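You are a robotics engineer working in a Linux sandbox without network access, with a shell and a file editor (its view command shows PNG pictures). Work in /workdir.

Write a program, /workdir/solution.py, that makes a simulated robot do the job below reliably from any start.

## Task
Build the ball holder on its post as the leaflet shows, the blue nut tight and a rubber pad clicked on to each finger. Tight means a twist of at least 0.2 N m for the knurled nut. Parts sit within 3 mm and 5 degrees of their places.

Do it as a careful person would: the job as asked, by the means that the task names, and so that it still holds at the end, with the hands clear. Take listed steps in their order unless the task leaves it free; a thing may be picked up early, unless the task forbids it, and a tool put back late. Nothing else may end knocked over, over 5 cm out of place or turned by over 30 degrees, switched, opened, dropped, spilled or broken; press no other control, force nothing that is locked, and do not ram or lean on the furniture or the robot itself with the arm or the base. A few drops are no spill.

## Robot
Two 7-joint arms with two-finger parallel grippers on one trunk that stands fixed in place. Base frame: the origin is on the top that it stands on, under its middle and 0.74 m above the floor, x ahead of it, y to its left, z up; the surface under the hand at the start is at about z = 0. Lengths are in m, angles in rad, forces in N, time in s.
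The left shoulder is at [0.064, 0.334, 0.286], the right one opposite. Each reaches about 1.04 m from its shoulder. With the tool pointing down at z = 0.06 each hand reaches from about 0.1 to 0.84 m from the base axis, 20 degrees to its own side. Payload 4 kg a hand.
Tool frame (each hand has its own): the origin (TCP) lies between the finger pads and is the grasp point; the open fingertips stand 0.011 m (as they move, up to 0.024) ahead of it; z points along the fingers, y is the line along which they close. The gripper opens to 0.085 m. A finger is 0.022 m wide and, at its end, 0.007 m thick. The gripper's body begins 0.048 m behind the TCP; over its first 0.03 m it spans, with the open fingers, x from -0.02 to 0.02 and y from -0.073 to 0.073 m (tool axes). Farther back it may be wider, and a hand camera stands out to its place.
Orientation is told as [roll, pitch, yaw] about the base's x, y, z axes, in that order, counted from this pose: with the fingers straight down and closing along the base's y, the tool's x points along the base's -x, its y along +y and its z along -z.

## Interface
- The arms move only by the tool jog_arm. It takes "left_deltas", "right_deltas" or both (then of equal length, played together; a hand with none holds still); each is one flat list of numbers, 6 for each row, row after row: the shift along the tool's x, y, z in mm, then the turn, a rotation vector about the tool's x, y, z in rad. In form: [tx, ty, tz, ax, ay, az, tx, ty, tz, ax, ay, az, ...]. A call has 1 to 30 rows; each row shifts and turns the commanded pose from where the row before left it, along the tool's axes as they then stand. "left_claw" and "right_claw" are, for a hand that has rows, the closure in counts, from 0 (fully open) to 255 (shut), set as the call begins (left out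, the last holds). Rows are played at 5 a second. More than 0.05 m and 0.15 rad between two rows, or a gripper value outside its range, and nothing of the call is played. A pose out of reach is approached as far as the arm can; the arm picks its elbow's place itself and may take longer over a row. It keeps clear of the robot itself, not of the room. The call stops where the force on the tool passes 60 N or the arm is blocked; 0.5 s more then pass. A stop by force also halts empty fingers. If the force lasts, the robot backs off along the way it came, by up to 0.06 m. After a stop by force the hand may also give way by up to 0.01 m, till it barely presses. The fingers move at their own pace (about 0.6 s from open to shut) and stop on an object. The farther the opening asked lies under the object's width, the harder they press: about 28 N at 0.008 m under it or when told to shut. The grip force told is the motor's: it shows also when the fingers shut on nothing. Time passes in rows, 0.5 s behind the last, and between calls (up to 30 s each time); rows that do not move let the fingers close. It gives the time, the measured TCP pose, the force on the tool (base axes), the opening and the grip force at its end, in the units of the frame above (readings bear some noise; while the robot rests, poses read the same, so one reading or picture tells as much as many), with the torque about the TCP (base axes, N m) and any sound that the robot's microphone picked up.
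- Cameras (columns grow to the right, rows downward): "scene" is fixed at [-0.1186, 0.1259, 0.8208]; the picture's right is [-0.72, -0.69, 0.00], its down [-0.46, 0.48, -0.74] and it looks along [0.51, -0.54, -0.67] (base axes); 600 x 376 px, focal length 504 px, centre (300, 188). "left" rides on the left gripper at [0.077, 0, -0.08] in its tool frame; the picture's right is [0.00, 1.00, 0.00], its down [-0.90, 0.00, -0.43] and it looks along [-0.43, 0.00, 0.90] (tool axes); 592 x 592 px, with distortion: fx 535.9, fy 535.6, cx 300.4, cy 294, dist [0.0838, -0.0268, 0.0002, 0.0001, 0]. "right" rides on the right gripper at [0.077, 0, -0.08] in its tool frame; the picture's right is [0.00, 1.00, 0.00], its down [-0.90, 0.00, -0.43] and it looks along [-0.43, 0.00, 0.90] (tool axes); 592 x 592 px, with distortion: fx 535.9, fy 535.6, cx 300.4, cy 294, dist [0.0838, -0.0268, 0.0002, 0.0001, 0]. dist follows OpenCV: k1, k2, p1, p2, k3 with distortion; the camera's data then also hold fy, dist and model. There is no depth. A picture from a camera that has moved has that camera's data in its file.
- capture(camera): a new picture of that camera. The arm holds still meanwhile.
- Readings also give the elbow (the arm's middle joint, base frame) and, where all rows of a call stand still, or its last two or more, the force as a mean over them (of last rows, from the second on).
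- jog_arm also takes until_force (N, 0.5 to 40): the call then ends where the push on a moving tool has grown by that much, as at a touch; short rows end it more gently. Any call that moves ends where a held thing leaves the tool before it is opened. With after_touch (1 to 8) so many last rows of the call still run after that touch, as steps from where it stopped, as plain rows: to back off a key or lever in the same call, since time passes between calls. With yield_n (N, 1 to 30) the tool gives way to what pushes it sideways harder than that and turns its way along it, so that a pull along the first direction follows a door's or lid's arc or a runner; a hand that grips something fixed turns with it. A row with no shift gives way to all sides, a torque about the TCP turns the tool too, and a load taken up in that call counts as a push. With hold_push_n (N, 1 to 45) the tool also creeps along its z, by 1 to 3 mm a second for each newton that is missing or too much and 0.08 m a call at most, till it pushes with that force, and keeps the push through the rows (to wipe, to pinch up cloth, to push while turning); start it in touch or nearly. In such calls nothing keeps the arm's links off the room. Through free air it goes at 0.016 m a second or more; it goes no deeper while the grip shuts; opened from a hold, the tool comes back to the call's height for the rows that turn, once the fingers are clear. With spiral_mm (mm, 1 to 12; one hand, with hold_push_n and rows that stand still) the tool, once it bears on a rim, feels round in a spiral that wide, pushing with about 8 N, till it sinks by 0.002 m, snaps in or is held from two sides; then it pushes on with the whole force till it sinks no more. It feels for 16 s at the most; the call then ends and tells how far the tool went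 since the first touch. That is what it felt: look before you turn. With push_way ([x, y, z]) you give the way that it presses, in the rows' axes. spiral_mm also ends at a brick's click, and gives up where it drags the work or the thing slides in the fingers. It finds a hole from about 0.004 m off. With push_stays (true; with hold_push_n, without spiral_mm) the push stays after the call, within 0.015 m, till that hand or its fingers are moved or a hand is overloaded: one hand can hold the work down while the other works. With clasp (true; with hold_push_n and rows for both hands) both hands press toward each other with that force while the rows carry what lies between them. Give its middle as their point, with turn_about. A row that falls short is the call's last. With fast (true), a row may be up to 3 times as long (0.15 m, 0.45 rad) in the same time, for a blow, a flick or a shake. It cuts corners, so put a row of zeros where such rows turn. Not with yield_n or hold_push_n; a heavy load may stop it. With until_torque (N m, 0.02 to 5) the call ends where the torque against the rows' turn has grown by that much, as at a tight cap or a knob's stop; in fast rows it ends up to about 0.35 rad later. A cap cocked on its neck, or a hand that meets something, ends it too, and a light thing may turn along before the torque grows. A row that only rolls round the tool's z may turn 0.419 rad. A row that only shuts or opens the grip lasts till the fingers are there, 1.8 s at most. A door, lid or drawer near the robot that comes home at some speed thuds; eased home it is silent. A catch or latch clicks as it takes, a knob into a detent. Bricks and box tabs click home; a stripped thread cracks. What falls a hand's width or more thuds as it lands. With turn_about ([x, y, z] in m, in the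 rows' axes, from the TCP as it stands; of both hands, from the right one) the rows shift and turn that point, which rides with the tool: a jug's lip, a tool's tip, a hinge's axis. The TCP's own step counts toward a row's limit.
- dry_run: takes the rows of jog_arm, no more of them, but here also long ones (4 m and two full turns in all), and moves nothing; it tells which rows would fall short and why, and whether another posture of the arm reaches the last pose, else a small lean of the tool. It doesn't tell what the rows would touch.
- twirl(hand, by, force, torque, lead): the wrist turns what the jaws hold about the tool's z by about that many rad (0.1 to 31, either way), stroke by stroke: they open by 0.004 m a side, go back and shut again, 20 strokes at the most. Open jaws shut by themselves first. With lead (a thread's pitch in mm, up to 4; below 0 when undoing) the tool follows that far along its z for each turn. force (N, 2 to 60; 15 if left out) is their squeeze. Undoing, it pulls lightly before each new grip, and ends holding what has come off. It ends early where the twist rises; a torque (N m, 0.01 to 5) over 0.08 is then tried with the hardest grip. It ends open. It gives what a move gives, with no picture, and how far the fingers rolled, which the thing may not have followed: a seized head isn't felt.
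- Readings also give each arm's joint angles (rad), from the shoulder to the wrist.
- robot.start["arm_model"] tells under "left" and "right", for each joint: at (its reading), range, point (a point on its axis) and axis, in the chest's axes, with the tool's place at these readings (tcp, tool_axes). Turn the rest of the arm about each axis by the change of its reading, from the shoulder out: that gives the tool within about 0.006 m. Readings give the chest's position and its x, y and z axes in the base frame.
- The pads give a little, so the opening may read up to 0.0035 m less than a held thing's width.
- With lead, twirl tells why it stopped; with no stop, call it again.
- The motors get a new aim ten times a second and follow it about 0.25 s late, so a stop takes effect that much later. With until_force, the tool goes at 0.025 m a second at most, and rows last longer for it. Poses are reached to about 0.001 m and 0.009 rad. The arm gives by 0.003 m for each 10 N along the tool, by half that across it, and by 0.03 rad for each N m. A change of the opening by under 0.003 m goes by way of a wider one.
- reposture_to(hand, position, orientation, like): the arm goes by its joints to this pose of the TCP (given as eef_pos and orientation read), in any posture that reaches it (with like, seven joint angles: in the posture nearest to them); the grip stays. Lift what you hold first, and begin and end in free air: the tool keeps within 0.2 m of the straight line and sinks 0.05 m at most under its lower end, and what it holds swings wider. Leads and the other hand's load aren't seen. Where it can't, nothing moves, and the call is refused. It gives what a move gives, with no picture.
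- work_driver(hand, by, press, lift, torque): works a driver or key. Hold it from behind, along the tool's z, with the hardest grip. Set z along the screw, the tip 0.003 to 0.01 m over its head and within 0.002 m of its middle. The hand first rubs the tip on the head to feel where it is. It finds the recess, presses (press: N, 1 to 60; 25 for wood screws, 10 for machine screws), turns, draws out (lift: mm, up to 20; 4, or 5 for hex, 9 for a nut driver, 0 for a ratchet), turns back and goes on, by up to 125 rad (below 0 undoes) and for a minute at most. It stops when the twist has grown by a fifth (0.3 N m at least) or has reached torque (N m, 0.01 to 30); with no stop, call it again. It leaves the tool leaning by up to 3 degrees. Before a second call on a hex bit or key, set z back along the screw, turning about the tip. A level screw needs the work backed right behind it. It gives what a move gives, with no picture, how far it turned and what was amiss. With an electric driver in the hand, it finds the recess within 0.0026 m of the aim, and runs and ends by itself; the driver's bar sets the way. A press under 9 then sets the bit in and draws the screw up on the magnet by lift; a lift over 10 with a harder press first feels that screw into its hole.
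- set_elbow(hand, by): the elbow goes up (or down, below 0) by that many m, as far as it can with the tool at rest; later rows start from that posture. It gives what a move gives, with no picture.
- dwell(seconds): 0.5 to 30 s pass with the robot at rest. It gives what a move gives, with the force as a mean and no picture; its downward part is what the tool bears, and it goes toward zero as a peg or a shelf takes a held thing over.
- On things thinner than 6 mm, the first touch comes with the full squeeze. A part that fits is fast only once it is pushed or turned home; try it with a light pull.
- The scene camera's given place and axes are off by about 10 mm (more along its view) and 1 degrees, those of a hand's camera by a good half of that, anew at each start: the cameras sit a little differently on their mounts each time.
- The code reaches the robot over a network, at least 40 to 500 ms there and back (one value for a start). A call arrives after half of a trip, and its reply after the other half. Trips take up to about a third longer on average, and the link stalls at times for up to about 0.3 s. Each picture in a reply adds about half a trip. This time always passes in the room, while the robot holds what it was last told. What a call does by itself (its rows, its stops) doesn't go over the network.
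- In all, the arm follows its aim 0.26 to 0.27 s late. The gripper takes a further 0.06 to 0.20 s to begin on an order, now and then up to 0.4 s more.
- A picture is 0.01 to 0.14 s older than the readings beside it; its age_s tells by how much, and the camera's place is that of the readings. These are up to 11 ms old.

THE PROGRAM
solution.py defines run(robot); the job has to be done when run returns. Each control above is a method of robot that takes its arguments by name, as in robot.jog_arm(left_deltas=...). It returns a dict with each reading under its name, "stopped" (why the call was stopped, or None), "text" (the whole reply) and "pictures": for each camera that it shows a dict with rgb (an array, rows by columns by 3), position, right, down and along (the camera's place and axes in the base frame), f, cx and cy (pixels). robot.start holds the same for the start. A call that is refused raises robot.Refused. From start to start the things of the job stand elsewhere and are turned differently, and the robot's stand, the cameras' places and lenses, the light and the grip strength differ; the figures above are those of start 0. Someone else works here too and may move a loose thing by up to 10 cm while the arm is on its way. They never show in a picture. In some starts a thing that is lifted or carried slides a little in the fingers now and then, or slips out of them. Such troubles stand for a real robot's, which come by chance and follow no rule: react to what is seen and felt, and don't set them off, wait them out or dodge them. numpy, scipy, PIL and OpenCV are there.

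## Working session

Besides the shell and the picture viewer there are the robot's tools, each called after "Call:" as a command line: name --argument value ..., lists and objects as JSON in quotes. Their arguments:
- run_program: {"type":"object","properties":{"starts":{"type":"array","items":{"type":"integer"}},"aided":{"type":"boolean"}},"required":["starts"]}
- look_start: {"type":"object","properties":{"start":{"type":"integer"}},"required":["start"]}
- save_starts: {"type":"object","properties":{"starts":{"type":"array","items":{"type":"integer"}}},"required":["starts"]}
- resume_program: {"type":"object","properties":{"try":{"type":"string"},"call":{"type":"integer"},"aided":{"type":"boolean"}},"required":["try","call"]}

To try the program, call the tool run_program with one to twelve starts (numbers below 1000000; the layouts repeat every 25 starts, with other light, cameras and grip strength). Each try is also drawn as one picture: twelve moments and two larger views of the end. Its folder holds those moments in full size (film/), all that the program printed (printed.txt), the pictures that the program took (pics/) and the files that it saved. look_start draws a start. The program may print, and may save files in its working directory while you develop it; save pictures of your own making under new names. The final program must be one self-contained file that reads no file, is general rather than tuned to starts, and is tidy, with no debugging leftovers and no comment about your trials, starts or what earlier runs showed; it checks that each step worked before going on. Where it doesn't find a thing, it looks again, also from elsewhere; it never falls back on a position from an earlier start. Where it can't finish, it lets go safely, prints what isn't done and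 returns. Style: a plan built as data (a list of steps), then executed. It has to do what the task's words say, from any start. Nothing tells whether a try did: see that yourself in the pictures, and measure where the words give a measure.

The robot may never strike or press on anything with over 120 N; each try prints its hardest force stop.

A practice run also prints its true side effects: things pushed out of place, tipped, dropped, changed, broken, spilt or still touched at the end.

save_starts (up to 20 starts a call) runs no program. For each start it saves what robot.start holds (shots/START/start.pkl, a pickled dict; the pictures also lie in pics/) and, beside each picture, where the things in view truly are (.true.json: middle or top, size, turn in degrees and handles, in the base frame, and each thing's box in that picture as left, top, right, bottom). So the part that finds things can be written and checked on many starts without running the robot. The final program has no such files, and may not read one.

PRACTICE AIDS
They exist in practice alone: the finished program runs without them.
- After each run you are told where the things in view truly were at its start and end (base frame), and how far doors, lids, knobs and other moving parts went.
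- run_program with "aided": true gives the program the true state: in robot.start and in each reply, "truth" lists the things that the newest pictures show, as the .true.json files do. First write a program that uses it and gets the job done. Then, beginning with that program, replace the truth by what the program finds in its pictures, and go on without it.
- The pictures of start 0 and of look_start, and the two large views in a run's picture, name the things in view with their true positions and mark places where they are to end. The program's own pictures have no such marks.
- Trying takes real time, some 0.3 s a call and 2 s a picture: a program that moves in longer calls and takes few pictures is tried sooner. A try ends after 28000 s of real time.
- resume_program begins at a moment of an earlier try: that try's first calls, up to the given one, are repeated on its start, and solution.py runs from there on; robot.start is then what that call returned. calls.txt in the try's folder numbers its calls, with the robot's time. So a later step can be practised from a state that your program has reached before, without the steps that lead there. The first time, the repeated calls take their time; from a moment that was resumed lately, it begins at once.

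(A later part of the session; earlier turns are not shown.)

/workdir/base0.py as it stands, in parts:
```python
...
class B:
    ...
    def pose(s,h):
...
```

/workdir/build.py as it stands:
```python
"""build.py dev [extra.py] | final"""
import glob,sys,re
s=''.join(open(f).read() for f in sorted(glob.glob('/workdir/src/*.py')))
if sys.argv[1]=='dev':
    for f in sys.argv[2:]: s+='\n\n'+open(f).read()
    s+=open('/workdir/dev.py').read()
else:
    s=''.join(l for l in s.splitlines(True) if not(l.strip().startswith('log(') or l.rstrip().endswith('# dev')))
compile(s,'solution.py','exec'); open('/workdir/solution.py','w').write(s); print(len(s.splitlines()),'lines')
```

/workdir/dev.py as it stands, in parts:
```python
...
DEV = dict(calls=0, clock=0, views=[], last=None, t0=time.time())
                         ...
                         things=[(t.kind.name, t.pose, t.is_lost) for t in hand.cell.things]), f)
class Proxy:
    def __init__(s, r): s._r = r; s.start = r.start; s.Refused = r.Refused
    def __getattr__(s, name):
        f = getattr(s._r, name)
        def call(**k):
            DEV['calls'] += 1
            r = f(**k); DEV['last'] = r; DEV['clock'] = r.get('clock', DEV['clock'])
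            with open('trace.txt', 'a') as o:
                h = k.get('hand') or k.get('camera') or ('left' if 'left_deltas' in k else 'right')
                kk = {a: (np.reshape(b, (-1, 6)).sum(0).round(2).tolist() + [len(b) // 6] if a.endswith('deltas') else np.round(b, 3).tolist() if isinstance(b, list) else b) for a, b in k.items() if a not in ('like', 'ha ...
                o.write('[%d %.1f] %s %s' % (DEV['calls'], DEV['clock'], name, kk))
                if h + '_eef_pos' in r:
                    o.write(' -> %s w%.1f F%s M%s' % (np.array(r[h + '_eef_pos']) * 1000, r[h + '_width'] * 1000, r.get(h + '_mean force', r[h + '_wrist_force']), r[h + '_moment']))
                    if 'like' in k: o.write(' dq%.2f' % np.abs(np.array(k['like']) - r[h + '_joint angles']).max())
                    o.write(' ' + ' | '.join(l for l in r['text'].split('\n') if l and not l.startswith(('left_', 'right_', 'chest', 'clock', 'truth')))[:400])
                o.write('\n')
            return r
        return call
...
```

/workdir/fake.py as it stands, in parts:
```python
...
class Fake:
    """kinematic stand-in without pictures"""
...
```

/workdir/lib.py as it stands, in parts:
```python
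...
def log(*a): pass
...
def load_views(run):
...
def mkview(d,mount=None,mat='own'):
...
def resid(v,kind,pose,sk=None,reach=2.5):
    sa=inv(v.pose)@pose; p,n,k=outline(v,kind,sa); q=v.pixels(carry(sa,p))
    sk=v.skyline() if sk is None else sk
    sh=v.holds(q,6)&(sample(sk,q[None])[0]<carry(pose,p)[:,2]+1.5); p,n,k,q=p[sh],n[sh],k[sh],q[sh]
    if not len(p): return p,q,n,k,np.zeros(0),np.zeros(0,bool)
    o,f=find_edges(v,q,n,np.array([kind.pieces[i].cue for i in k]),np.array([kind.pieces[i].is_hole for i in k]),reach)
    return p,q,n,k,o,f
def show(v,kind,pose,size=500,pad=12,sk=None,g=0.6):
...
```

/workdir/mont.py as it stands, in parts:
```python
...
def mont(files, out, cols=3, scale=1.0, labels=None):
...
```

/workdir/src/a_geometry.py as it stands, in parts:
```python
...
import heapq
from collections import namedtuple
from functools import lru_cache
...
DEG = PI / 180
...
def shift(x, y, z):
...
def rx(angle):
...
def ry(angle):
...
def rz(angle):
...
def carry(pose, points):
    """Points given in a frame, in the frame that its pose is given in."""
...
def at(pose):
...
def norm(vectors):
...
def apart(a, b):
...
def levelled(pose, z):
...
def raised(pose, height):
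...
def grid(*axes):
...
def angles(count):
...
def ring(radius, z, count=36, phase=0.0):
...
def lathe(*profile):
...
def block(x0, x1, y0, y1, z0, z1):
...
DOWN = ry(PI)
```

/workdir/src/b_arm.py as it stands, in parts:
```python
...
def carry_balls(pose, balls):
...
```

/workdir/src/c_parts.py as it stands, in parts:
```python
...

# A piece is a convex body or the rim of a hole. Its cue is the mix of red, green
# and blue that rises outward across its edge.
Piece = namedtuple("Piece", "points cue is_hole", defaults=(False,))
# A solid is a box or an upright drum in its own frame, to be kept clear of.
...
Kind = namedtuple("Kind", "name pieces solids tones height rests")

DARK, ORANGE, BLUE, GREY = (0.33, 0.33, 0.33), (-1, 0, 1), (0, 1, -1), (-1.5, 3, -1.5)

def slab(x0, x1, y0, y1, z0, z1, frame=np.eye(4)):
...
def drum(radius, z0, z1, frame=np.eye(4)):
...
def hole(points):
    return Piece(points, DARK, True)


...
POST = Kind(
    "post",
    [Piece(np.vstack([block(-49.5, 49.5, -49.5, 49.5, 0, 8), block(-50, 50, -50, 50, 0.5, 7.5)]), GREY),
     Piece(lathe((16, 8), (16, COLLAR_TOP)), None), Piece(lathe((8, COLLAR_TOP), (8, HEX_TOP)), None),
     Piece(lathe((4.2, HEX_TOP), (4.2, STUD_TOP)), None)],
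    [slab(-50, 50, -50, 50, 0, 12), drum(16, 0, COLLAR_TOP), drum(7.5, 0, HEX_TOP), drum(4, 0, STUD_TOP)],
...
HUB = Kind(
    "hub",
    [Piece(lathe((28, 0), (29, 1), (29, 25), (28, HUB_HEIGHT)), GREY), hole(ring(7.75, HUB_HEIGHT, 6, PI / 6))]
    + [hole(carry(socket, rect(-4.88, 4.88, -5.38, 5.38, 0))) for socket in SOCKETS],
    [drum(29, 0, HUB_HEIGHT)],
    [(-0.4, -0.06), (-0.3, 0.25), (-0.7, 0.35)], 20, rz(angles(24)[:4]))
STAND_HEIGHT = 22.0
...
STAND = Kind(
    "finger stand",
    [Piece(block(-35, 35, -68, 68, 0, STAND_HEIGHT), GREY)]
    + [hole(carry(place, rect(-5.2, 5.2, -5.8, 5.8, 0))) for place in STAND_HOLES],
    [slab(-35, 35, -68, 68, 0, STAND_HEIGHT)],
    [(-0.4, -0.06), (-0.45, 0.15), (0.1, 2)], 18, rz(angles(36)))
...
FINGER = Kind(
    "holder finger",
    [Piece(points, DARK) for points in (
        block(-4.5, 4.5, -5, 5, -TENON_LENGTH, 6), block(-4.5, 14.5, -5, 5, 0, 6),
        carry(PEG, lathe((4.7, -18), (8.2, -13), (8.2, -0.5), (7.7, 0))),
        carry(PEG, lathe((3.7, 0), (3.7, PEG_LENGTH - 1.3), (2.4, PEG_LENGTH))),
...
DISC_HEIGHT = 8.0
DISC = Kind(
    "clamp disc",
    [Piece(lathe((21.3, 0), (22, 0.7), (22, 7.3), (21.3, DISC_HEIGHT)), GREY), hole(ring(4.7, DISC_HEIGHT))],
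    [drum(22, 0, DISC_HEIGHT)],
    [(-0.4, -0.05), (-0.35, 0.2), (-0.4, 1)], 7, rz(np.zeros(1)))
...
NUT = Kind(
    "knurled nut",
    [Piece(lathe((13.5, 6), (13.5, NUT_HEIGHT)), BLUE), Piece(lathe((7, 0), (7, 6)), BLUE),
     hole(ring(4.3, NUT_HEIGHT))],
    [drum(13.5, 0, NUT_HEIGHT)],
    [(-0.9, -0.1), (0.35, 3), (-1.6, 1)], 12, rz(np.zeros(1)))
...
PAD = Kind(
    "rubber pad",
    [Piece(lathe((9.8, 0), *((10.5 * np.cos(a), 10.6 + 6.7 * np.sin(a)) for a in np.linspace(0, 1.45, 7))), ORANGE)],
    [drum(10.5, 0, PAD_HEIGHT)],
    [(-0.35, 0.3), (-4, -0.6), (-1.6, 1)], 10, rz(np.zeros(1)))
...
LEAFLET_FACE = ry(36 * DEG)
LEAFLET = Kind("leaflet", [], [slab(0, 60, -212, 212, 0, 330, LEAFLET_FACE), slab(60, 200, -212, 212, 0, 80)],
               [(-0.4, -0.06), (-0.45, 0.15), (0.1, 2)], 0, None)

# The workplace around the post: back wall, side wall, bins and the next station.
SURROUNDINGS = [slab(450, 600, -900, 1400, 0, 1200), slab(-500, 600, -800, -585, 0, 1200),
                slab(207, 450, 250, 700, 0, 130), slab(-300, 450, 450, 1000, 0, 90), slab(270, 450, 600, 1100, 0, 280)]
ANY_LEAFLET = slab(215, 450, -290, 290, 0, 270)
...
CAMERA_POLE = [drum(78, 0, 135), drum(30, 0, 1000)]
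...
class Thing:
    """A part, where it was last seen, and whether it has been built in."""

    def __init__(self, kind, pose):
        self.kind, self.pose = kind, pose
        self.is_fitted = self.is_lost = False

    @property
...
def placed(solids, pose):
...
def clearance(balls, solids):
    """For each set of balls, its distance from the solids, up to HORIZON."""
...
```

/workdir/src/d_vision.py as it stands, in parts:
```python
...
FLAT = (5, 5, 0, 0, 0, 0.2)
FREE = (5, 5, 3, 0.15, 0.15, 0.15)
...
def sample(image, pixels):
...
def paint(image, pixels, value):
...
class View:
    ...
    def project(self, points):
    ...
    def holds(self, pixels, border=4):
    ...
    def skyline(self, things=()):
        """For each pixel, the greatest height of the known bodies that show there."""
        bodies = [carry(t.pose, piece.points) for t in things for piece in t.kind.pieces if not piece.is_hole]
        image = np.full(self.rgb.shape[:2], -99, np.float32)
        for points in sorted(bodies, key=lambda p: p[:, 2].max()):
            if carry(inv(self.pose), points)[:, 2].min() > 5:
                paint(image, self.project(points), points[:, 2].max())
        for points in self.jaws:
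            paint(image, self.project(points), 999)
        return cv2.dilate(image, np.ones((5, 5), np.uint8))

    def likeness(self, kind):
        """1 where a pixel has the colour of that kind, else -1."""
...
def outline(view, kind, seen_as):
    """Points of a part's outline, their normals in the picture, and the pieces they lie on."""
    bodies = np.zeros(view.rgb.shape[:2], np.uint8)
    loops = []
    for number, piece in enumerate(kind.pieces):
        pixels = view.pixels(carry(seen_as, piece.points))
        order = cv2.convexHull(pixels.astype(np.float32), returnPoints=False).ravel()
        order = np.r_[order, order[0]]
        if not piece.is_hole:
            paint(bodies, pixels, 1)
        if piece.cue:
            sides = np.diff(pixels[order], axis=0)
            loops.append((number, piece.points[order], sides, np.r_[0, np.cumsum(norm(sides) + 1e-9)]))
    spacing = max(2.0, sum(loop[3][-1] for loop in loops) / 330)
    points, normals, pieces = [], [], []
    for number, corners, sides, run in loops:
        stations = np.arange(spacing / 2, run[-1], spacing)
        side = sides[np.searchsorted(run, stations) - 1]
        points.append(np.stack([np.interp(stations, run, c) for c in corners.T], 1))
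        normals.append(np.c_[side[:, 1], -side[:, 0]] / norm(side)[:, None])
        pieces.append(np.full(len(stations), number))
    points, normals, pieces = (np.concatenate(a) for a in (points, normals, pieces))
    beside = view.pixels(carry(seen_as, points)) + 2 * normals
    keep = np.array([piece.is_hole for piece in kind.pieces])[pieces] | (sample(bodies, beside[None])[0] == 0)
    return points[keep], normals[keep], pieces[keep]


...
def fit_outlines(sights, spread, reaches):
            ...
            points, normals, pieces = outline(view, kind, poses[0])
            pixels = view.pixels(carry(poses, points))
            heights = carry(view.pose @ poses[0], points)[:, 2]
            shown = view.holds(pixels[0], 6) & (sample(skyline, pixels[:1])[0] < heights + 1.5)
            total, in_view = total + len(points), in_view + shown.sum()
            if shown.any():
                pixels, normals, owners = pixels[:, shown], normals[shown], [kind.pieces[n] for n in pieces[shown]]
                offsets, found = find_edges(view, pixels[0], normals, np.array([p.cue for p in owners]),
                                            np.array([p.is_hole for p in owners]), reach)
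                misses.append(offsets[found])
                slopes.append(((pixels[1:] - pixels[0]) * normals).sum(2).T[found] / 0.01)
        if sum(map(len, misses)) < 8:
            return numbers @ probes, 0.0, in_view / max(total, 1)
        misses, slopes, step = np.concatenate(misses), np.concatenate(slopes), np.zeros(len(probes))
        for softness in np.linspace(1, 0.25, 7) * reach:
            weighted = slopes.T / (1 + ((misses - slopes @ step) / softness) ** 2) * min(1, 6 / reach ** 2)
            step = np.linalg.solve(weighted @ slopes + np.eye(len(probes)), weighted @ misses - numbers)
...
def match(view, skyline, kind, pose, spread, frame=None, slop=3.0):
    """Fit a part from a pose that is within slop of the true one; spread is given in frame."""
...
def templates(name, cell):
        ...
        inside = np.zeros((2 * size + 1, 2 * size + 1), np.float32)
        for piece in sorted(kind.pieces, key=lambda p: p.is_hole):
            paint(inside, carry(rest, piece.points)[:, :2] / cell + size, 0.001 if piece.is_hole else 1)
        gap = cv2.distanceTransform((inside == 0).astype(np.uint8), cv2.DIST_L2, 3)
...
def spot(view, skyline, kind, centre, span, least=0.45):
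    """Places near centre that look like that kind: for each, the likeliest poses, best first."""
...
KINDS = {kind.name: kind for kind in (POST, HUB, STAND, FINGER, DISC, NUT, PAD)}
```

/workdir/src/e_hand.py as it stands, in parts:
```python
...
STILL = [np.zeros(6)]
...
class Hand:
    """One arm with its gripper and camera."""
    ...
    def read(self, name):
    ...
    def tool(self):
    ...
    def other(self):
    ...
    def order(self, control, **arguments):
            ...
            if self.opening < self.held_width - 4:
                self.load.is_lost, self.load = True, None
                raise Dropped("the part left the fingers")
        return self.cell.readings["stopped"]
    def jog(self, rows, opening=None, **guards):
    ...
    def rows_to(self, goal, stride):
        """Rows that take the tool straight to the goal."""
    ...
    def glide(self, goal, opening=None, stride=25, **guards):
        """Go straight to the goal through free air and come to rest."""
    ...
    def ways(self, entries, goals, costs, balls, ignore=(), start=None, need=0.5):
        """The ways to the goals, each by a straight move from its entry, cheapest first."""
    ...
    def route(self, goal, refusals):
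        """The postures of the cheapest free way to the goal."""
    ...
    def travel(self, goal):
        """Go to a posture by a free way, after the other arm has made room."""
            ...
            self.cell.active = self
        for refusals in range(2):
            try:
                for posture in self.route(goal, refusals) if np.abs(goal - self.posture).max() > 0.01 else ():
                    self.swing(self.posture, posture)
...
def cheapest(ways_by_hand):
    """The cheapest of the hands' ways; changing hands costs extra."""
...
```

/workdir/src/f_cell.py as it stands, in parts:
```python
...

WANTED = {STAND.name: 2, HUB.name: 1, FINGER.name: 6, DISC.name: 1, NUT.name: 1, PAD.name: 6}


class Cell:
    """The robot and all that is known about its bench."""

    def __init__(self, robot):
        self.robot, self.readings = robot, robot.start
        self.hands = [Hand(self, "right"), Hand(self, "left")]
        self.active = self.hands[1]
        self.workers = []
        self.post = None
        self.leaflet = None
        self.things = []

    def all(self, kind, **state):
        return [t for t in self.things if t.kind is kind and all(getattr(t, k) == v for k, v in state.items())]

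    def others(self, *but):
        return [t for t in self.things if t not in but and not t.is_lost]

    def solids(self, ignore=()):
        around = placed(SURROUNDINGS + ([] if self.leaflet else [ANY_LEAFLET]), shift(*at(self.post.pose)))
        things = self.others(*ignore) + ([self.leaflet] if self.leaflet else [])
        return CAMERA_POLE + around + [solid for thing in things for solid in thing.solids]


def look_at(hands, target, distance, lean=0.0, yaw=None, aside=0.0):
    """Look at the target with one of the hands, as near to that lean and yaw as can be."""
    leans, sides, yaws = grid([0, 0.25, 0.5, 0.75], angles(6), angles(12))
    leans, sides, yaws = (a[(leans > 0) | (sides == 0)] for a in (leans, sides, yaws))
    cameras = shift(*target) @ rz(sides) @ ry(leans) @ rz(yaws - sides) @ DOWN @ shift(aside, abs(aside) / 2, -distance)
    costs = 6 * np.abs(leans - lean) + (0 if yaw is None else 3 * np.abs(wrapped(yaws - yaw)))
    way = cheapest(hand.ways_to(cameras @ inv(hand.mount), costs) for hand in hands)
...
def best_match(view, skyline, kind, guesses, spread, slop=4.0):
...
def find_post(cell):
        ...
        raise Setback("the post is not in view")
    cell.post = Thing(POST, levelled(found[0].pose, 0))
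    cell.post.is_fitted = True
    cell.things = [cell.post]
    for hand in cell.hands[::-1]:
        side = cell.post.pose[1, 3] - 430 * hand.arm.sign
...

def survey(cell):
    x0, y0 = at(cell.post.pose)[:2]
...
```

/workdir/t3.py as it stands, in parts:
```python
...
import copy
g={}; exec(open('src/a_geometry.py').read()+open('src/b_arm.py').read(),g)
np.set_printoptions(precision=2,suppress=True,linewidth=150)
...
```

View /workdir/view/a.png

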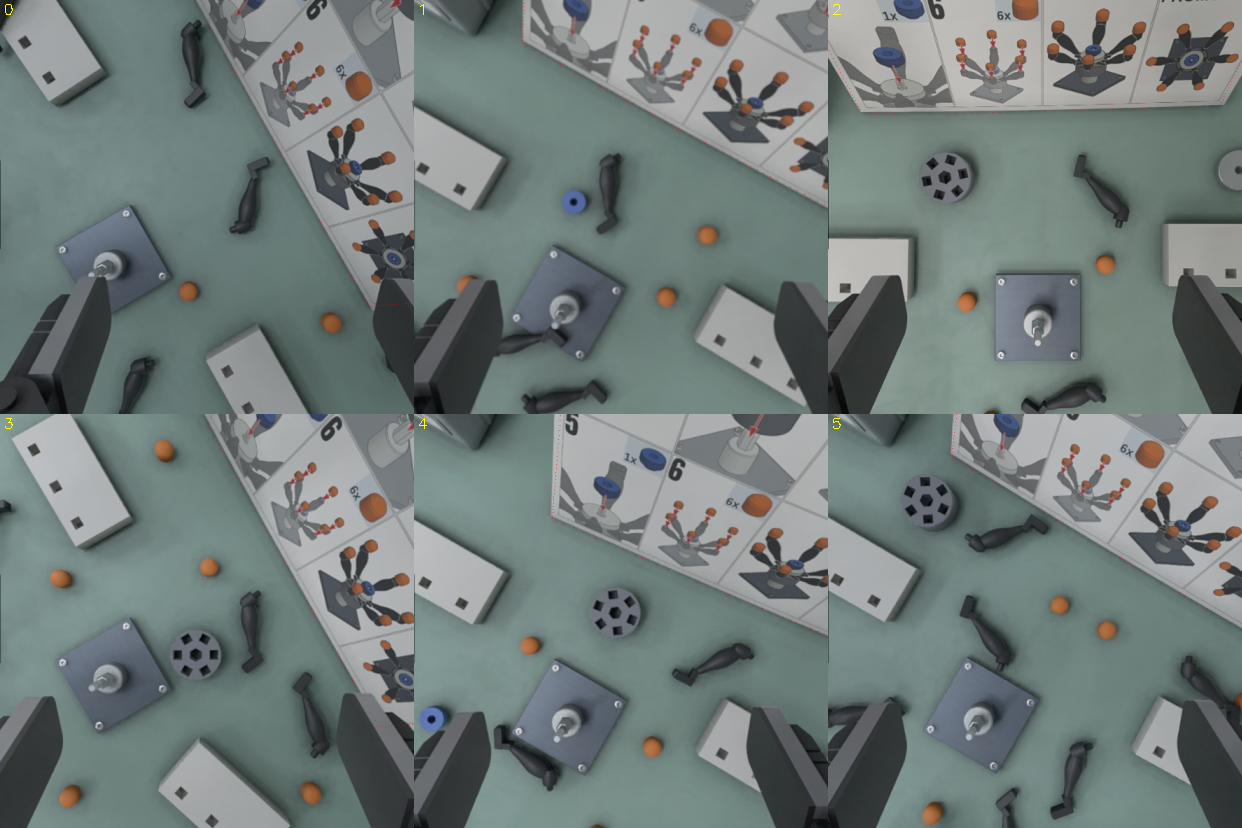

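```bash
cd /workdir && python3 - <<'E'
import re
def sub(f,a,b):
    s=open(f).read(); assert s.count(a)==1,(f,a,s.count(a)); open(f,'w').write(s.replace(a,b))
sub('src/c_parts.py','''LEAFLET = Kind("leaflet", [], [slab(0, 60, -212, 212, 0, 330, LEAFLET_FACE), slab(60, 200, -212, 212, 0, 80)],
               [(-0.4, -0.06), (-0.45, 0.15), (0.1, 2)], 0, None)''','''LEAFLET = Kind(
    "leaflet", [Piece(carry(LEAFLET_FACE, block(0, 3, -210, 210, 0, 328)), GREY)],
    [slab(0, 60, -212, 212, 0, 330, LEAFLET_FACE), slab(60, 200, -212, 212, 0, 80)], STAND.tones, 0, None)''')
sub('src/c_parts.py','''    def __init__(self, kind, pose):
        self.kind, self.pose = kind, pose
        self.is_fitted = self.is_lost = False
''','''    def __init__(self, kind, pose, is_fitted=False):
        self.kind, self.pose, self.is_fitted = kind, pose, is_fitted
        self.seen_from = np.inf
''')
s=open('src/f_cell.py').read()
a=s.index('WANTED ='); b=s.index('def look_at')
s=s[:a]+'''WANTED = {STAND.name: 2, HUB.name: 1, FINGER.name: 6, DISC.name: 1, NUT.name: 1, PAD.name: 6}
LEAST_SUPPORT = 0.55


class Cell:
    """The robot and all that is known about its bench."""

    def __init__(self, robot):
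        self.robot, self.readings = robot, robot.start
        self.hands = [Hand(self, "right"), Hand(self, "left")]
        self.active = self.hands[1]
        self.workers = []
        self.things = []

    @property
    def post(self):
        return self.fitted(POST)[0]

    def fitted(self, kind):
        return [thing for thing in self.things if thing.kind is kind and thing.is_fitted]

    def loose(self, kind):
        return [thing for thing in self.things if thing.kind is kind and not thing.is_fitted]

    def others(self, *but):
        return [thing for thing in self.things if thing not in but]

    def solids(self, ignore=()):
        around = placed(SURROUNDINGS + ([] if self.fitted(LEAFLET) else [ANY_LEAFLET]), shift(*at(self.post.pose)))
        return CAMERA_POLE + around + [solid for thing in self.others(*ignore) for solid in thing.solids]


'''+s[b:]
s=s.replace('''    cell.post = Thing(POST, levelled(found[0].pose, 0))
    cell.post.is_fitted = True
    cell.things = [cell.post]
''','''    cell.things = [Thing(POST, levelled(found[0].pose, 0), True)]
''')
s=s[:s.index('def survey')]+'''def leaflet_in(views, post):
    """The leaflet's pose: where its white border and the bench beside it show best."""
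    def rim(out):
        foot = np.c_[np.full(17, -max(out, 0)), np.linspace(-200, 200, 17), np.zeros(17)]
        sides = np.c_[np.zeros(16), np.repeat([-210 - out, 210 + out], 8), np.tile(np.linspace(10, 150, 8), 2)]
        return np.vstack([foot + max(-out, 0) * LEAFLET_FACE[:3, 2], carry(LEAFLET_FACE, sides)])

    points, signs = np.vstack([rim(-7), rim(10)]), np.repeat([1, -1], 33)
    charts = [cv2.blur(view.likeness(LEAFLET) + 1, (7, 7)) * (view.skyline() < 0) for view in views]
    best = shift(*(at(post.pose) + [250, 0, 0]))
    for dx, dy, dyaw in ((80, 180, 0.35), (10, 20, 0.05)):
        x, y, yaw = grid(np.linspace(-dx, dx, 17), np.linspace(-dy, dy, 25), np.linspace(-dyaw, dyaw, 15))
        poses = best @ shift(x, y, 0) @ rz(yaw)
        scores = sum(sample(chart, view.project(carry(poses, points))) @ signs for chart, view in zip(charts, views))
        best = poses[scores.argmax()]
    return best if scores.max() > 25 else None


def spread_of(kind):
    return FREE if kind is FINGER else FLAT


def review(cell, view, thing):
    """Correct the place of a loose part from a view, or forget it if it is gone."""
    found = match(view, view.skyline(cell.others(thing)), thing.kind, thing.pose, spread_of(thing.kind))
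    distance = apart(view.pose, found.pose) / max(found.seen, 0.01)
    if found.seen > 0.75 and found.support < LEAST_SUPPORT - 0.1:
        cell.things.remove(thing)
        log("gone", thing.kind.name, thing.middle, found.support, found.seen)
    elif found.seen > 0.5 and found.support > LEAST_SUPPORT and distance < thing.seen_from:
        thing.pose, thing.seen_from = found.pose, distance


def discover(cell, view, kind, centre, span):
    """Add the parts of a kind that a view shows and that are not yet known."""
    skyline = view.skyline(cell.things)
    for guesses in spot(view, np.where(skyline > 25, skyline, 0), kind, centre, span):
        middle = Thing(kind, guesses[0]).middle
        floor = max(sample(view.skyline(cell.loose(STAND)), view.project(middle[None])[None])[0, 0], 0)
        ray = at(view.pose) - middle
        lift = shift(*(ray * min(floor, STAND_HEIGHT) / ray[2]))
        if any(norm(thing.middle - carry(lift, [middle])[0]) < 15 for thing in cell.things):
            continue
        found = best_match(view, skyline, kind, lift @ np.array(guesses), spread_of(kind))
        thing = Thing(kind, found.pose)
        if found.support > LEAST_SUPPORT and found.seen > 0.6 and is_on_bench(cell, thing):
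            thing.seen_from = apart(view.pose, found.pose) / found.seen
            cell.things.append(thing)
            log("new", kind.name, thing.middle, found.support, found.seen)


def is_on_bench(cell, thing):
    """Whether a sighting lies on this station's bench, and not inside something else."""
    ball = np.r_[thing.middle, 0][None]
    same = [other for other in cell.things if other.kind is thing.kind]
    return (clearance(ball, cell.solids()) > 0 and abs(thing.middle[1] - cell.post.pose[1, 3]) < 540
            and all(norm(other.middle - thing.middle) > 15 for other in same))


def notice(cell, view, span=300):
    """Bring what is known about the loose parts up to date with a view."""
    centre = at(view.pose) - view.pose[:3, 2] * view.pose[2, 3] / min(view.pose[2, 2], -0.5)
    held = [hand.load for hand in cell.hands]
    for name in WANTED:
        for thing in cell.loose(KINDS[name]):
            if thing not in held and view.holds(view.project(thing.middle[None])).all():
                review(cell, view, thing)
    for name in WANTED:
        discover(cell, view, KINDS[name], centre, span)


def missing(cell):
    counts = Counter(thing.kind.name for thing in cell.things)
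    return [name for name, count in WANTED.items() if counts[name] < count]


def bench_views(cell, places, distance, lean=0.0):
    """Views of places, given from the post; places that cannot be looked at are left out."""
    for x, y in at(cell.post.pose)[:2] + np.array(places):
        try:
            yield look_at(cell.workers, (max(x, 130), y, 0), distance, lean)[1]
        except Setback as setback:
            log("no view of", x, y, setback)


def survey(cell):
    """Look the bench over for the leaflet and the parts, and again from elsewhere for any that is missing."""
    views = list(bench_views(cell, [(-130, 280), (130, 280), (130, 0), (-130, 0), (-130, -280), (130, -280)], 450))
    leaflet = None if cell.fitted(LEAFLET) else leaflet_in(views, cell.post)
    if leaflet is not None:
        cell.things.append(Thing(LEAFLET, leaflet, True))
    for view in views:
        notice(cell, view)
    again = [(0, -430), (-220, -350), (-220, -120), (0, -140), (200, -140), (200, 140), (0, 140), (-220, 120),
             (-220, 350), (0, 400)]
    for place in again:
        if missing(cell):
            for view in bench_views(cell, [place], 380, 0.25):
                notice(cell, view)
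    log("survey", Counter(thing.kind.name for thing in cell.things))
'''
open('src/f_cell.py','w').write(s)
sub('src/a_geometry.py','from collections import namedtuple','from collections import Counter, namedtuple')
sub('src/e_hand.py','''                self.load.is_lost, self.load = True, None
''','''                self.cell.things.remove(self.load)
                self.load = None
''')
sub('dev.py','t.is_lost','t.is_fitted')
E
cat > t5.py <<'E'
from lib import *
import lib
from fake import Fake
P={0:(315,-480),5:(315,20),7:(265,-130),8:(315,-480),20:(315,20),21:(215,20)}; M=pickle.load(open('M8.pkl','rb'))
for r,p in P.items():
    ds=[d for d in load_views(f'008_start{r}') if d['mat'] is not None]
    views=[mkview(d,M[r,d['side']]@shift(0,0,0.45)) for d in ds]
    cell=Cell(Fake(r)); cell.things=[Thing(POST,shift(*p,0),True)]
    L=[]; lib.log=lambda *a: L.append(a)
    t0=time.time(); cell.things.append(Thing(LEAFLET,leaflet_in(views,cell.post),True))
    for v in views: notice(cell,v)
    print(r,'%.1f'%(time.time()-t0),dict(Counter(t.kind.name for t in cell.things if not t.is_fitted)),[l for l in L if l[0]=='gone' or l[3]<0.65])
    pickle.dump([(t.kind.name,t.pose,t.is_fitted) for t in cell.things],open(f'world{r}.pkl','wb'))
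E
python3 t5.py
```

```text
0 7.6 {'finger stand': 2, 'hub': 1, 'holder finger': 6, 'rubber pad': 6, 'clamp disc': 1, 'knurled nut': 1} []
5 8.6 {'hub': 1, 'holder finger': 6, 'rubber pad': 6, 'finger stand': 2, 'knurled nut': 1} [('new', 'finger stand', array([ 369.58, -195.67,   39.6 ]), np.float64(0.592436974789916), np.float64(0.7212121212121212)), ('gone', 'finger stand', array([ 369.58, -195.67,   39.6 ]), np.float64(0.12084592145015106), np.float64(1.0))]
7 8.1 {'finger stand': 2, 'holder finger': 6, 'rubber pad': 6, 'hub': 1, 'knurled nut': 1, 'clamp disc': 1} []
8 8.4 {'holder finger': 6, 'knurled nut': 1, 'rubber pad': 6, 'finger stand': 2, 'hub': 1, 'clamp disc': 1} []
20 7.7 {'holder finger': 6, 'knurled nut': 1, 'rubber pad': 6, 'finger stand': 2, 'hub': 1, 'clamp disc': 1} []
21 10.0 {'finger stand': 2, 'holder finger': 6, 'clamp disc': 1, 'rubber pad': 6, 'hub': 1, 'knurled nut': 1} []
```

```bash
cd /workdir && cat > t6.py <<'E'
from lib import *
M=pickle.load(open('M8.pkl','rb')); ims=[]
P={5:(113,-32)}
for r in (0,5,7,8,20,21):
    ds=[d for d in load_views(f'008_start{r}') if d['mat'] is not None]
    for d in ds:
        v=mkview(d,M[r,d['side']]@shift(0,0,0.45))
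        for t in d['truth']['things'] if isinstance(d['truth'],dict) else d['truth']:
            if t['name']=='clamp disc' and 'box' in t:
                pose=shift(*(1000*np.array(t['centre'][:2])),0); m=match(v,v.skyline(),DISC,pose,FLAT)
                if m.seen>0.7:
                    print(r,at(m.pose)-at(pose),m.support,m.seen,len(spot(v,v.skyline(),DISC,at(pose),60)))
                    ims.append(show(v,DISC,m.pose,300))
mont(ims,'view/a.png',5,0.8)
E
python3 t6.py
```

```text
Traceback (most recent call last):
  File "/workdir/t6.py", line 14, in <module>
    mont(ims,'view/a.png',5,0.8)
    ~~~~^^^^^^^^^^^^^^^^^^^^^^^^
  File "/workdir/mont.py", line 5, in mont
    h=max(i.shape[0] for i in ims); w=max(i.shape[1] for i in ims)
ValueError: max() iterable argument is empty
```

View /workdir/view/a.png

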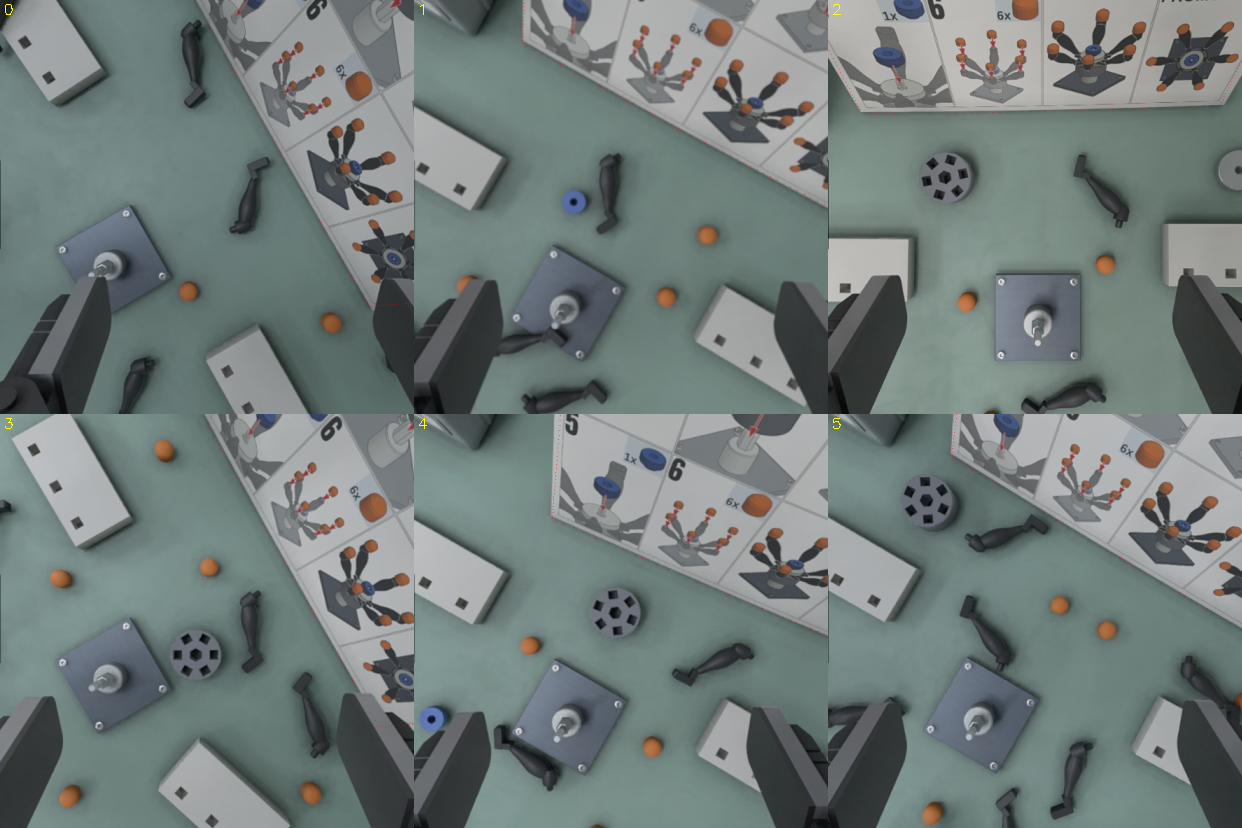

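```bash
cd /workdir && sed -i "s/ and 'box' in t//" t6.py && python3 t6.py
```

```text
0 [-0.6  -0.74  0.  ] 0.6893203883495146 1.0 1
5 [-0.9  -0.26  0.  ] 0.5339805825242718 1.0 1
7 [-0.22  0.38  0.  ] 0.7692307692307693 1.0 1
8 [-1.69 -1.28  0.  ] 0.719626168224299 1.0 1
8 [-1.43  1.3   0.  ] 0.9428571428571428 1.0 1
20 [ 0.08 -0.98  0.  ] 0.8269230769230769 1.0 1
21 [-2.58 -0.56  0.  ] 0.7946428571428571 1.0 1
21 [-0.97  0.8   0.  ] 0.8785046728971962 1.0 1
```

View /workdir/view/a.png

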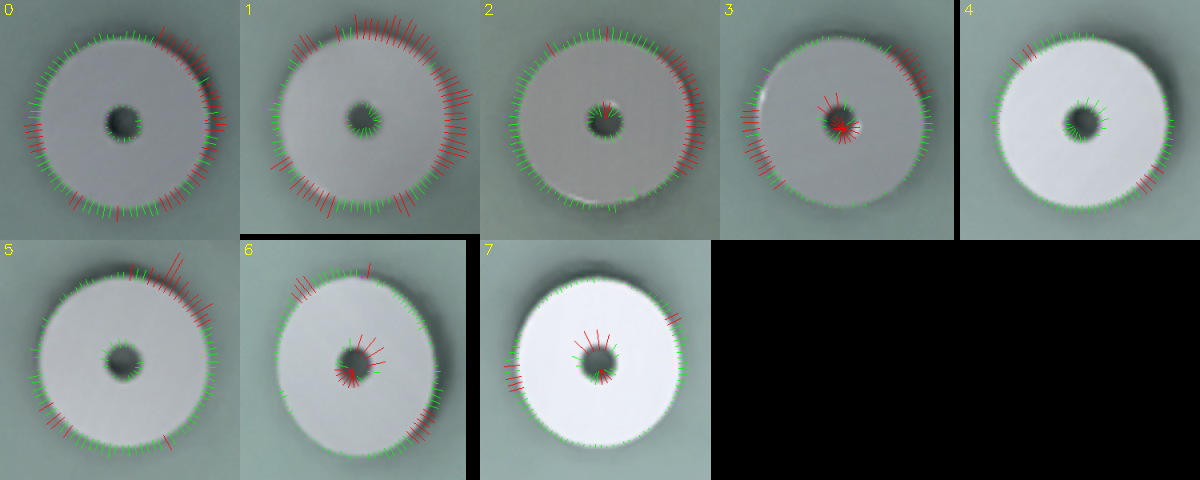

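```bash
cd /workdir && cat > ed.py <<'E'
def sub(f,a,b,n=1):
    f='/workdir/'+f
    s=open(f).read(); assert s.count(a)==n,(f,a,s.count(a)); open(f,'w').write(s.replace(a,b))
def cut(f,a,b,new):
    f='/workdir/'+f
    s=open(f).read(); i=s.index(a); j=s.index(b,i) if b else len(s); open(f,'w').write(s[:i]+new+s[j:])
E
python3 - <<'E'
from ed import *
sub('src/c_parts.py','''# A piece is a convex body or the rim of a hole. Its cue is the mix of red, green
# and blue that rises outward across its edge.
Piece = namedtuple("Piece", "points cue is_hole", defaults=(False,))''','''# A piece is a convex body, the rim of a face or the rim of a hole. Its cue is the
# mix of red, green and blue that rises outward across its edge.
BODY, FACE, HOLE = range(3)
Piece = namedtuple("Piece", "points cue role", defaults=(BODY,))''')
sub('src/c_parts.py','''DARK, ORANGE, BLUE, GREY = (0.33, 0.33, 0.33), (-1, 0, 1), (0, 1, -1), (-1.5, 3, -1.5)''','''DARK, BRIGHT, GREY = (0.33, 0.33, 0.33), (-0.7, 0.3, -0.6), (-1.5, 3, -1.5)
ORANGE, BLUE = (-1, 0, 1), (0, 1, -1)''')
sub('src/c_parts.py','Piece(points, DARK, True)','Piece(points, DARK, HOLE)')
sub('src/c_parts.py','''[Piece(lathe((21.3, 0), (22, 0.7), (22, 7.3), (21.3, DISC_HEIGHT)), GREY), hole(ring(4.7, DISC_HEIGHT))],''','''[Piece(lathe((22, 0), (22, DISC_HEIGHT)), None), Piece(ring(21.8, DISC_HEIGHT), BRIGHT, FACE),
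     hole(ring(4.7, DISC_HEIGHT))],''')
sub('src/d_vision.py','if not piece.is_hole]','if piece.role == BODY]')
sub('src/d_vision.py','if not piece.is_hole:','if piece.role == BODY:')
sub('src/d_vision.py','''    keep = np.array([piece.is_hole for piece in kind.pieces])[pieces] | (sample(bodies, beside[None])[0] == 0)''','''    keep = np.array([piece.role != BODY for piece in kind.pieces])[pieces] | (sample(bodies, beside[None])[0] == 0)''')
sub('src/d_vision.py','np.array([p.is_hole for p in owners])','np.array([p.role == HOLE for p in owners])')
sub('src/d_vision.py','''        for piece in sorted(kind.pieces, key=lambda p: p.is_hole):
            paint(inside, carry(rest, piece.points)[:, :2] / cell + size, 0.001 if piece.is_hole else 1)''','''        for piece in sorted(kind.pieces, key=lambda p: p.role):
            paint(inside, carry(rest, piece.points)[:, :2] / cell + size, 0.001 if piece.role == HOLE else 1)''')
sub('lib.py','kind.pieces[i].is_hole','kind.pieces[i].role==HOLE')
sub('src/f_cell.py','''        floor = max(sample(view.skyline(cell.loose(STAND)), view.project(middle[None])[None])[0, 0], 0)
        ray = at(view.pose) - middle
        lift = shift(*(ray * min(floor, STAND_HEIGHT) / ray[2]))
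        if any(norm(thing.middle - carry(lift, [middle])[0]) < 15 for thing in cell.things):
''','''        ray = at(view.pose) - middle
        floor = 0 if kind is STAND else sample(skyline, view.project(middle[None])[None])[0, 0].clip(0, STAND_HEIGHT)
        lift = shift(*(ray * floor / ray[2]))
        if any(norm((thing.middle - middle)[:2]) < 12 for thing in cell.loose(kind) + cell.fitted(kind)):
''')
E
python3 t6.py; python3 t5.py
```

```text
0 [-0.5  -0.69  0.  ] 0.6732673267326733 1.0 1
5 [-0.63 -0.21  0.  ] 0.39603960396039606 1.0 1
7 [-0.93  0.68  0.  ] 0.5 1.0 1
8 [-1.17  0.17  0.  ] 0.2815533980582524 1.0 1
8 [-0.86  0.72  0.  ] 0.6078431372549019 1.0 1
20 [ 0.58 -1.12  0.  ] 0.6862745098039216 1.0 1
21 [-1.21 -0.1   0.  ] 0.49074074074074076 1.0 1
21 [-0.07 -0.01  0.  ] 0.7087378640776699 1.0 1
0 9.3 {'finger stand': 2, 'hub': 1, 'holder finger': 6, 'rubber pad': 6, 'clamp disc': 1, 'knurled nut': 1} []
5 7.4 {'hub': 1, 'holder finger': 6, 'rubber pad': 6, 'finger stand': 2, 'knurled nut': 1} []
7 8.8 {'finger stand': 2, 'holder finger': 6, 'rubber pad': 6, 'hub': 1, 'knurled nut': 1} []
8 9.2 {'holder finger': 6, 'knurled nut': 1, 'rubber pad': 6, 'finger stand': 2, 'hub': 1, 'clamp disc': 1} [('new', 'clamp disc', array([  90.13, -652.28,    6.  ]), np.float64(0.6078431372549019), np.float64(1.0))]
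20 8.6 {'holder finger': 6, 'knurled nut': 1, 'rubber pad': 6, 'finger stand': 2, 'hub': 1, 'clamp disc': 1} []
21 9.1 {'finger stand': 2, 'holder finger': 6, 'rubber pad': 6, 'hub': 1, 'clamp disc': 1, 'knurled nut': 1} []
```

View /workdir/view/a.png

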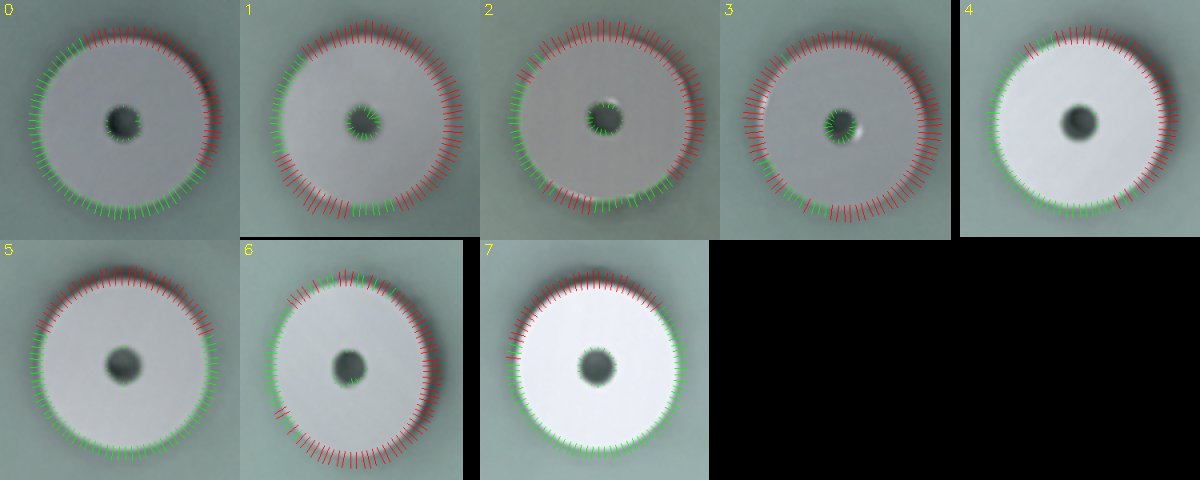

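```bash
cd /workdir && python3 - <<'E'
from ed import *
sub('src/c_parts.py','Piece(lathe((22, 0), (22, DISC_HEIGHT)), None), Piece(ring(21.8,','Piece(lathe((23, 0), (23, DISC_HEIGHT)), None), Piece(ring(22.8,')
sub('src/c_parts.py','[drum(22, 0, DISC','[drum(23, 0, DISC')
E
python3 t6.py; python3 t5.py; sed -n 1,60p cal4.py; head -30 runs/008_start5/calls.txt | cut -c1-200; head -8 runs/008_start5/trace.txt | cut -c1-300
```

```text
0 [-0.39 -0.81  0.  ] 1.0 1.0 1
5 [-0.61 -0.41  0.  ] 1.0 1.0 1
7 [-0.81  0.39  0.  ] 1.0 1.0 1
8 [-0.99  0.03  0.  ] 1.0 1.0 1
8 [-0.77  0.55  0.  ] 1.0 1.0 1
20 [ 0.64 -1.24  0.  ] 1.0 1.0 1
21 [-1.12 -0.24  0.  ] 1.0 1.0 1
21 [ 0.04 -0.1   0.  ] 1.0 1.0 1
0 7.2 {'finger stand': 2, 'hub': 1, 'holder finger': 6, 'rubber pad': 6, 'clamp disc': 1, 'knurled nut': 1} []
5 6.7 {'hub': 1, 'holder finger': 6, 'rubber pad': 6, 'finger stand': 2, 'knurled nut': 1, 'clamp disc': 1} []
7 6.6 {'finger stand': 2, 'holder finger': 6, 'rubber pad': 6, 'hub': 1, 'knurled nut': 1, 'clamp disc': 1} []
8 6.8 {'holder finger': 6, 'knurled nut': 1, 'rubber pad': 6, 'finger stand': 2, 'hub': 1, 'clamp disc': 1} []
20 7.2 {'holder finger': 6, 'knurled nut': 1, 'rubber pad': 6, 'finger stand': 2, 'hub': 1, 'clamp disc': 1} []
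21 8.0 {'finger stand': 2, 'holder finger': 6, 'clamp disc': 1, 'rubber pad': 6, 'hub': 1, 'knurled nut': 1} []
from cal2 import *
P=pickle.load(open('P2.pkl','rb')); he=P['he']
S=np.array([0,6,12,18,24,30,36,42,48,54.])
def finger(P):
    c=P['tc']; a,b=P['ta']/2,P['tb']/2
    ten=np.vstack([rect(-a,a,-b,b,6),rect(-a,a,-b,b,-P['tl']+c),rect(-a+c,a-c,-b+c,b-c,-P['tl'])])
    parts=[('solid',ten,1.02),('solid',box(-a,P['hl'],-P['hw']/2,P['hw']/2,P['hz'],6),1.02)]
    k=P['kx']
    parts.append(('solid',lathe([(P['kr0'],P['kz0']),(P['kr'],P['kz1']),(P['kr'],P['kz2']-0.5),(P['kr']-0.5,P['kz2'])],(k,0),32),1.02))
    parts.append(('solid',lathe([(P['gr'],P['kz2']),(P['gr'],P['gz']-P['gc']),(P['gr']-P['gc'],P['gz'])],(k,0),24),1.02))
    e=np.radians(P['se']); A=np.array([[np.sin(e),0,-np.cos(e)],[0,1,0],[np.cos(e),0,np.sin(e)]]); o=np.array([12.,0,P['so']])
    for i in range(len(S)-1):
        parts.append(('solid',lathe([(P['sr_'][i],S[i]),(P['sr_'][i+1],S[i+1])],n=32)*[1,P['sy'],1]@A+o,1.02))
    return parts
def posed(parts,x,R0):
    R=rot(x[3:]/100)@R0; return [(k,v@R.T+x[:3],p) for k,v,p in parts]
P.update(tc=0.7,ta=9.,tb=10.,tl=18.,hl=14.5,hw=10.,hz=0.,kx=59.5,kr0=4.,kz0=27.,kr=8.3,kz1=32.,kz2=45.,gr=3.5,gz=54.,gc=1.,se=38.,so=4.,sy=1.,sr_=np.array([3.3,4,5,6.2,8,9.3,9.8,9.3,8,6.5]))
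Ra=Rz(np.radians(-147))@rot([np.pi/2,0,0]); Rb=Rz(np.radians(-85))@rot([np.pi/2,0,0])
P['fa']=np.r_[np.array([488,79,9])+Ra@[-31.5,0,-18],0,0,0]; P['fb']=np.r_[np.array([489,-198,9])+Rb@[-31.5,0,-18],0,0,0]
use=[(i,'fa',Ra) for i in (15,16,17,18,19,0,2)]+[(i,'fb',Rb) for i in (23,)]
vs=[VS[i] for i,_,_ in use]; model=lambda P,i: posed(finger(P),P[use[i][1]],use[i][2])
if __name__=='__main__':
    P=fit(vs,model,P,['fa','fb'],Ls=(6,4,3),step=4)
    P=fit(vs,model,P,['fa','fb','tc','ta','tb','tl','hl','hw','hz','kx','kr0','kz0','kr','kz1','kz2','gr','gz','gc','se','so','sr_','sy'],Ls=(4,3,2),step=2)
    pickle.dump(P,open('P3.pkl','wb'))
    mont([draw(vs[i],model(P,i),P['he'],2.7) for i in (1,2,3,4)],'view/a.png',2)
1 0.1 s capture
2 3.1 s reposture_to
3 4.0 s reposture_to
4 5.9 s reposture_to
5 6.7 s jog_arm
6 6.8 s capture
7 8.9 s reposture_to
8 9.8 s jog_arm
9 9.8 s capture
10 13.1 s reposture_to
11 13.9 s jog_arm
12 14.0 s capture
13 18.7 s reposture_to
14 19.5 s jog_arm
15 19.6 s capture
16 21.9 s reposture_to
17 22.7 s jog_arm
18 22.8 s capture
19 26.1 s reposture_to
20 29.5 s reposture_to
21 31.3 s reposture_to
22 32.1 s jog_arm
23 32.2 s capture
24 34.1 s reposture_to
25 38.8 s reposture_to
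26 43.5 s reposture_to
27 46.2 s reposture_to
28 47.0 s jog_arm
29 47.0 s capture
30 49.4 s reposture_to
[1 0.0] capture {'camera': 'scene'}
[2 3.1] reposture_to {'position': [0.36, 0.442, 0.4], 'orientation': [-0.0, -0.0, 0.785]} -> [359.9 443.2 399.9] w85.3 F[0.1, 0.2, -0.6] M[0.01, -0.03, 0.01] dq0.04 
[3 4.0] reposture_to {'position': [0.36, 0.442, 0.4], 'orientation': [-0.0, -0.0, 0.785]} -> [360.2 442.9 399.7] w85.3 F[-0.3, 0.6, 0.0] M[-0.02, -0.02, 0.02] dq0.04 
[4 5.9] reposture_to {'position': [0.345, 0.013, 0.224], 'orientation': [-0.0, 0.447, -0.0]} -> [345.   12.7 223.5] w85.2 F[0.5, -1.0, 0.2] M[0.0, 0.01, 0.01] dq0.03 
[5 6.7] jog_arm {'right_deltas': [0.0, 0.0, 0.0, 0.0, 0.0, 0.0, 1], 'right_claw': 0} -> [345.3  12.3 224. ] w85.2 F[0.03, 0.14, 0.06] M[-0.01, 0.02, 0.0] right joints allow a turn about the tool's z of: [6.109, -1.571]
[6 6.7] capture {'camera': 'right'}
[7 8.9] reposture_to {'position': [0.426, 0.054, 0.204], 'orientation': [-0.0, 0.447, -0.524]} -> [426.4  53.3 203.5] w85.2 F[-0.5, -0.7, -0.7] M[-0.01, 0.05, 0.0] dq0.02 
[8 9.8] jog_arm {'right_deltas': [0.0, 0.0, 0.0, 0.0, 0.0, 0.0, 1], 'right_claw': 0} -> [426.2  53.3 203.9] w85.2 F[-0.08, -0.19, -0.43] M[0.01, -0.02, 0.0] right joints allow a turn about the tool's z of: [5.585, -1.92]
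```

```bash
cd /workdir && cat > x_touch.py <<'E'
def run(robot):
    cv2.setNumThreads(1)
    cell = Cell(robot)
    for step in (find_post, calibrate_cameras, survey):
        step(cell); snapshot(cell, step.__name__)
    hand = cell.hands[0]
    x, y = grid(np.arange(200, 520, 20), np.arange(-450, 200, 20))
    def touch(R, opening, name):
        balls = hand.balls(opening)
        hand.jog(STILL*3, opening)
        low = carry_balls(R, balls); h = -(low[:, 2] - low[:, 3]).min()
        poses = (shift(x, y, h + 45)[:, None] @ rz(angles(8)) @ R).reshape(-1, 4, 4)
        try: way = cheapest([hand.ways(poses, raised(poses, -44), np.zeros(len(poses)), balls, need=12)])
        except Setback: log(name, 'no way'); return
        hand.travel(way.posture); hand.jog(STILL)
        top = hand.tool
        s = hand.jog(hand.rows_to(raised(top, -75), 3), until_force=3)
        f1 = hand.read('wrist_force'); z1 = hand.tool[2, 3]
        hand.jog(hand.rows_to(raised(hand.tool, 4), 3) + STILL)
        s = hand.jog(hand.rows_to(raised(hand.tool, -8), 0.4), until_force=2)
        log(name, 'open', hand.opening, 'model', h, 'touch', z1, f1, hand.tool[2, 3], hand.read('wrist_force'), hand.read('moment'), bool(s))
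        if name == 'tip0': log(cell.readings['text'], list(cell.readings))
        hand.glide(top)
    for o in (0, 21, 46, 58, 85): touch(DOWN, o, 'tip%d' % o)
    for a in (45, -45, 60, 75, -60, -75, 90): touch(ry(a * DEG) @ DOWN, 34, 'pitch%d' % a)
    for a in (30, 55, 70, 85): touch(rx(a * DEG) @ DOWN, 34, 'roll%d' % a)
E
python3 - <<'E'
from ed import *
sub('dev.py','''class Proxy:''','''def snapshot(cell, name):
    for_hand = lambda h: dict(mount=h.mount, rest=h.rest, mat=h.mat, load=h.load and cell.things.index(h.load), hold=h.hold, held_width=h.held_width, grips=getattr(h, 'grips', None) and tuple(h.grips))
    state = dict(things=[dict(t.__dict__, kind=t.kind.name) for t in cell.things], hands=[for_hand(h) for h in cell.hands],
                 active=cell.hands.index(cell.active), workers=[cell.hands.index(h) for h in cell.workers], calls=DEV['calls'], name=name,
                 readings={k: v for k, v in cell.readings.items() if k != 'pictures'})
    pickle.dump(state, open('state_%d.pkl' % DEV['calls'], 'wb')); log('== snapshot', name)
def restore(robot, path):
    state = pickle.load(open(path, 'rb')); own = robot.start
    robot.start = pickle.load(open('/workdir/shots/0/start.pkl', 'rb')); cell = Cell(robot)
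    cell.readings = own if 'left_eef_pos' in own else state['readings']
    for d in state['things']:
        t = Thing(None, None); t.__dict__.update(d); t.kind = KINDS.get(d['kind'], LEAFLET); cell.things.append(t)
    for h, d in zip(cell.hands, state['hands']):
        h.__dict__.update(d); h.load = None if d['load'] is None else cell.things[d['load']]
        if d.get('grips'): h.grips = Grips(*d['grips'])
    cell.active = cell.hands[state['active']]; cell.workers = [cell.hands[i] for i in state['workers']]; DEV['calls'] = state['calls']
    return cell, state['name']
class Proxy:''')
sub('src/e_hand.py','''        for refusals in range(2):
            try:
                for posture in self.route(goal, refusals) if np.abs(goal - self.posture).max() > 0.01 else ():''','''        if np.abs(goal - self.posture).max() < 0.07 and apart(self.arm.tool(goal), self.tool) < 3:
            return
        for refusals in range(2):
            try:
                for posture in self.route(goal, refusals):''')
E
python3 build.py dev x_touch.py
```

```text
1164 lines
```

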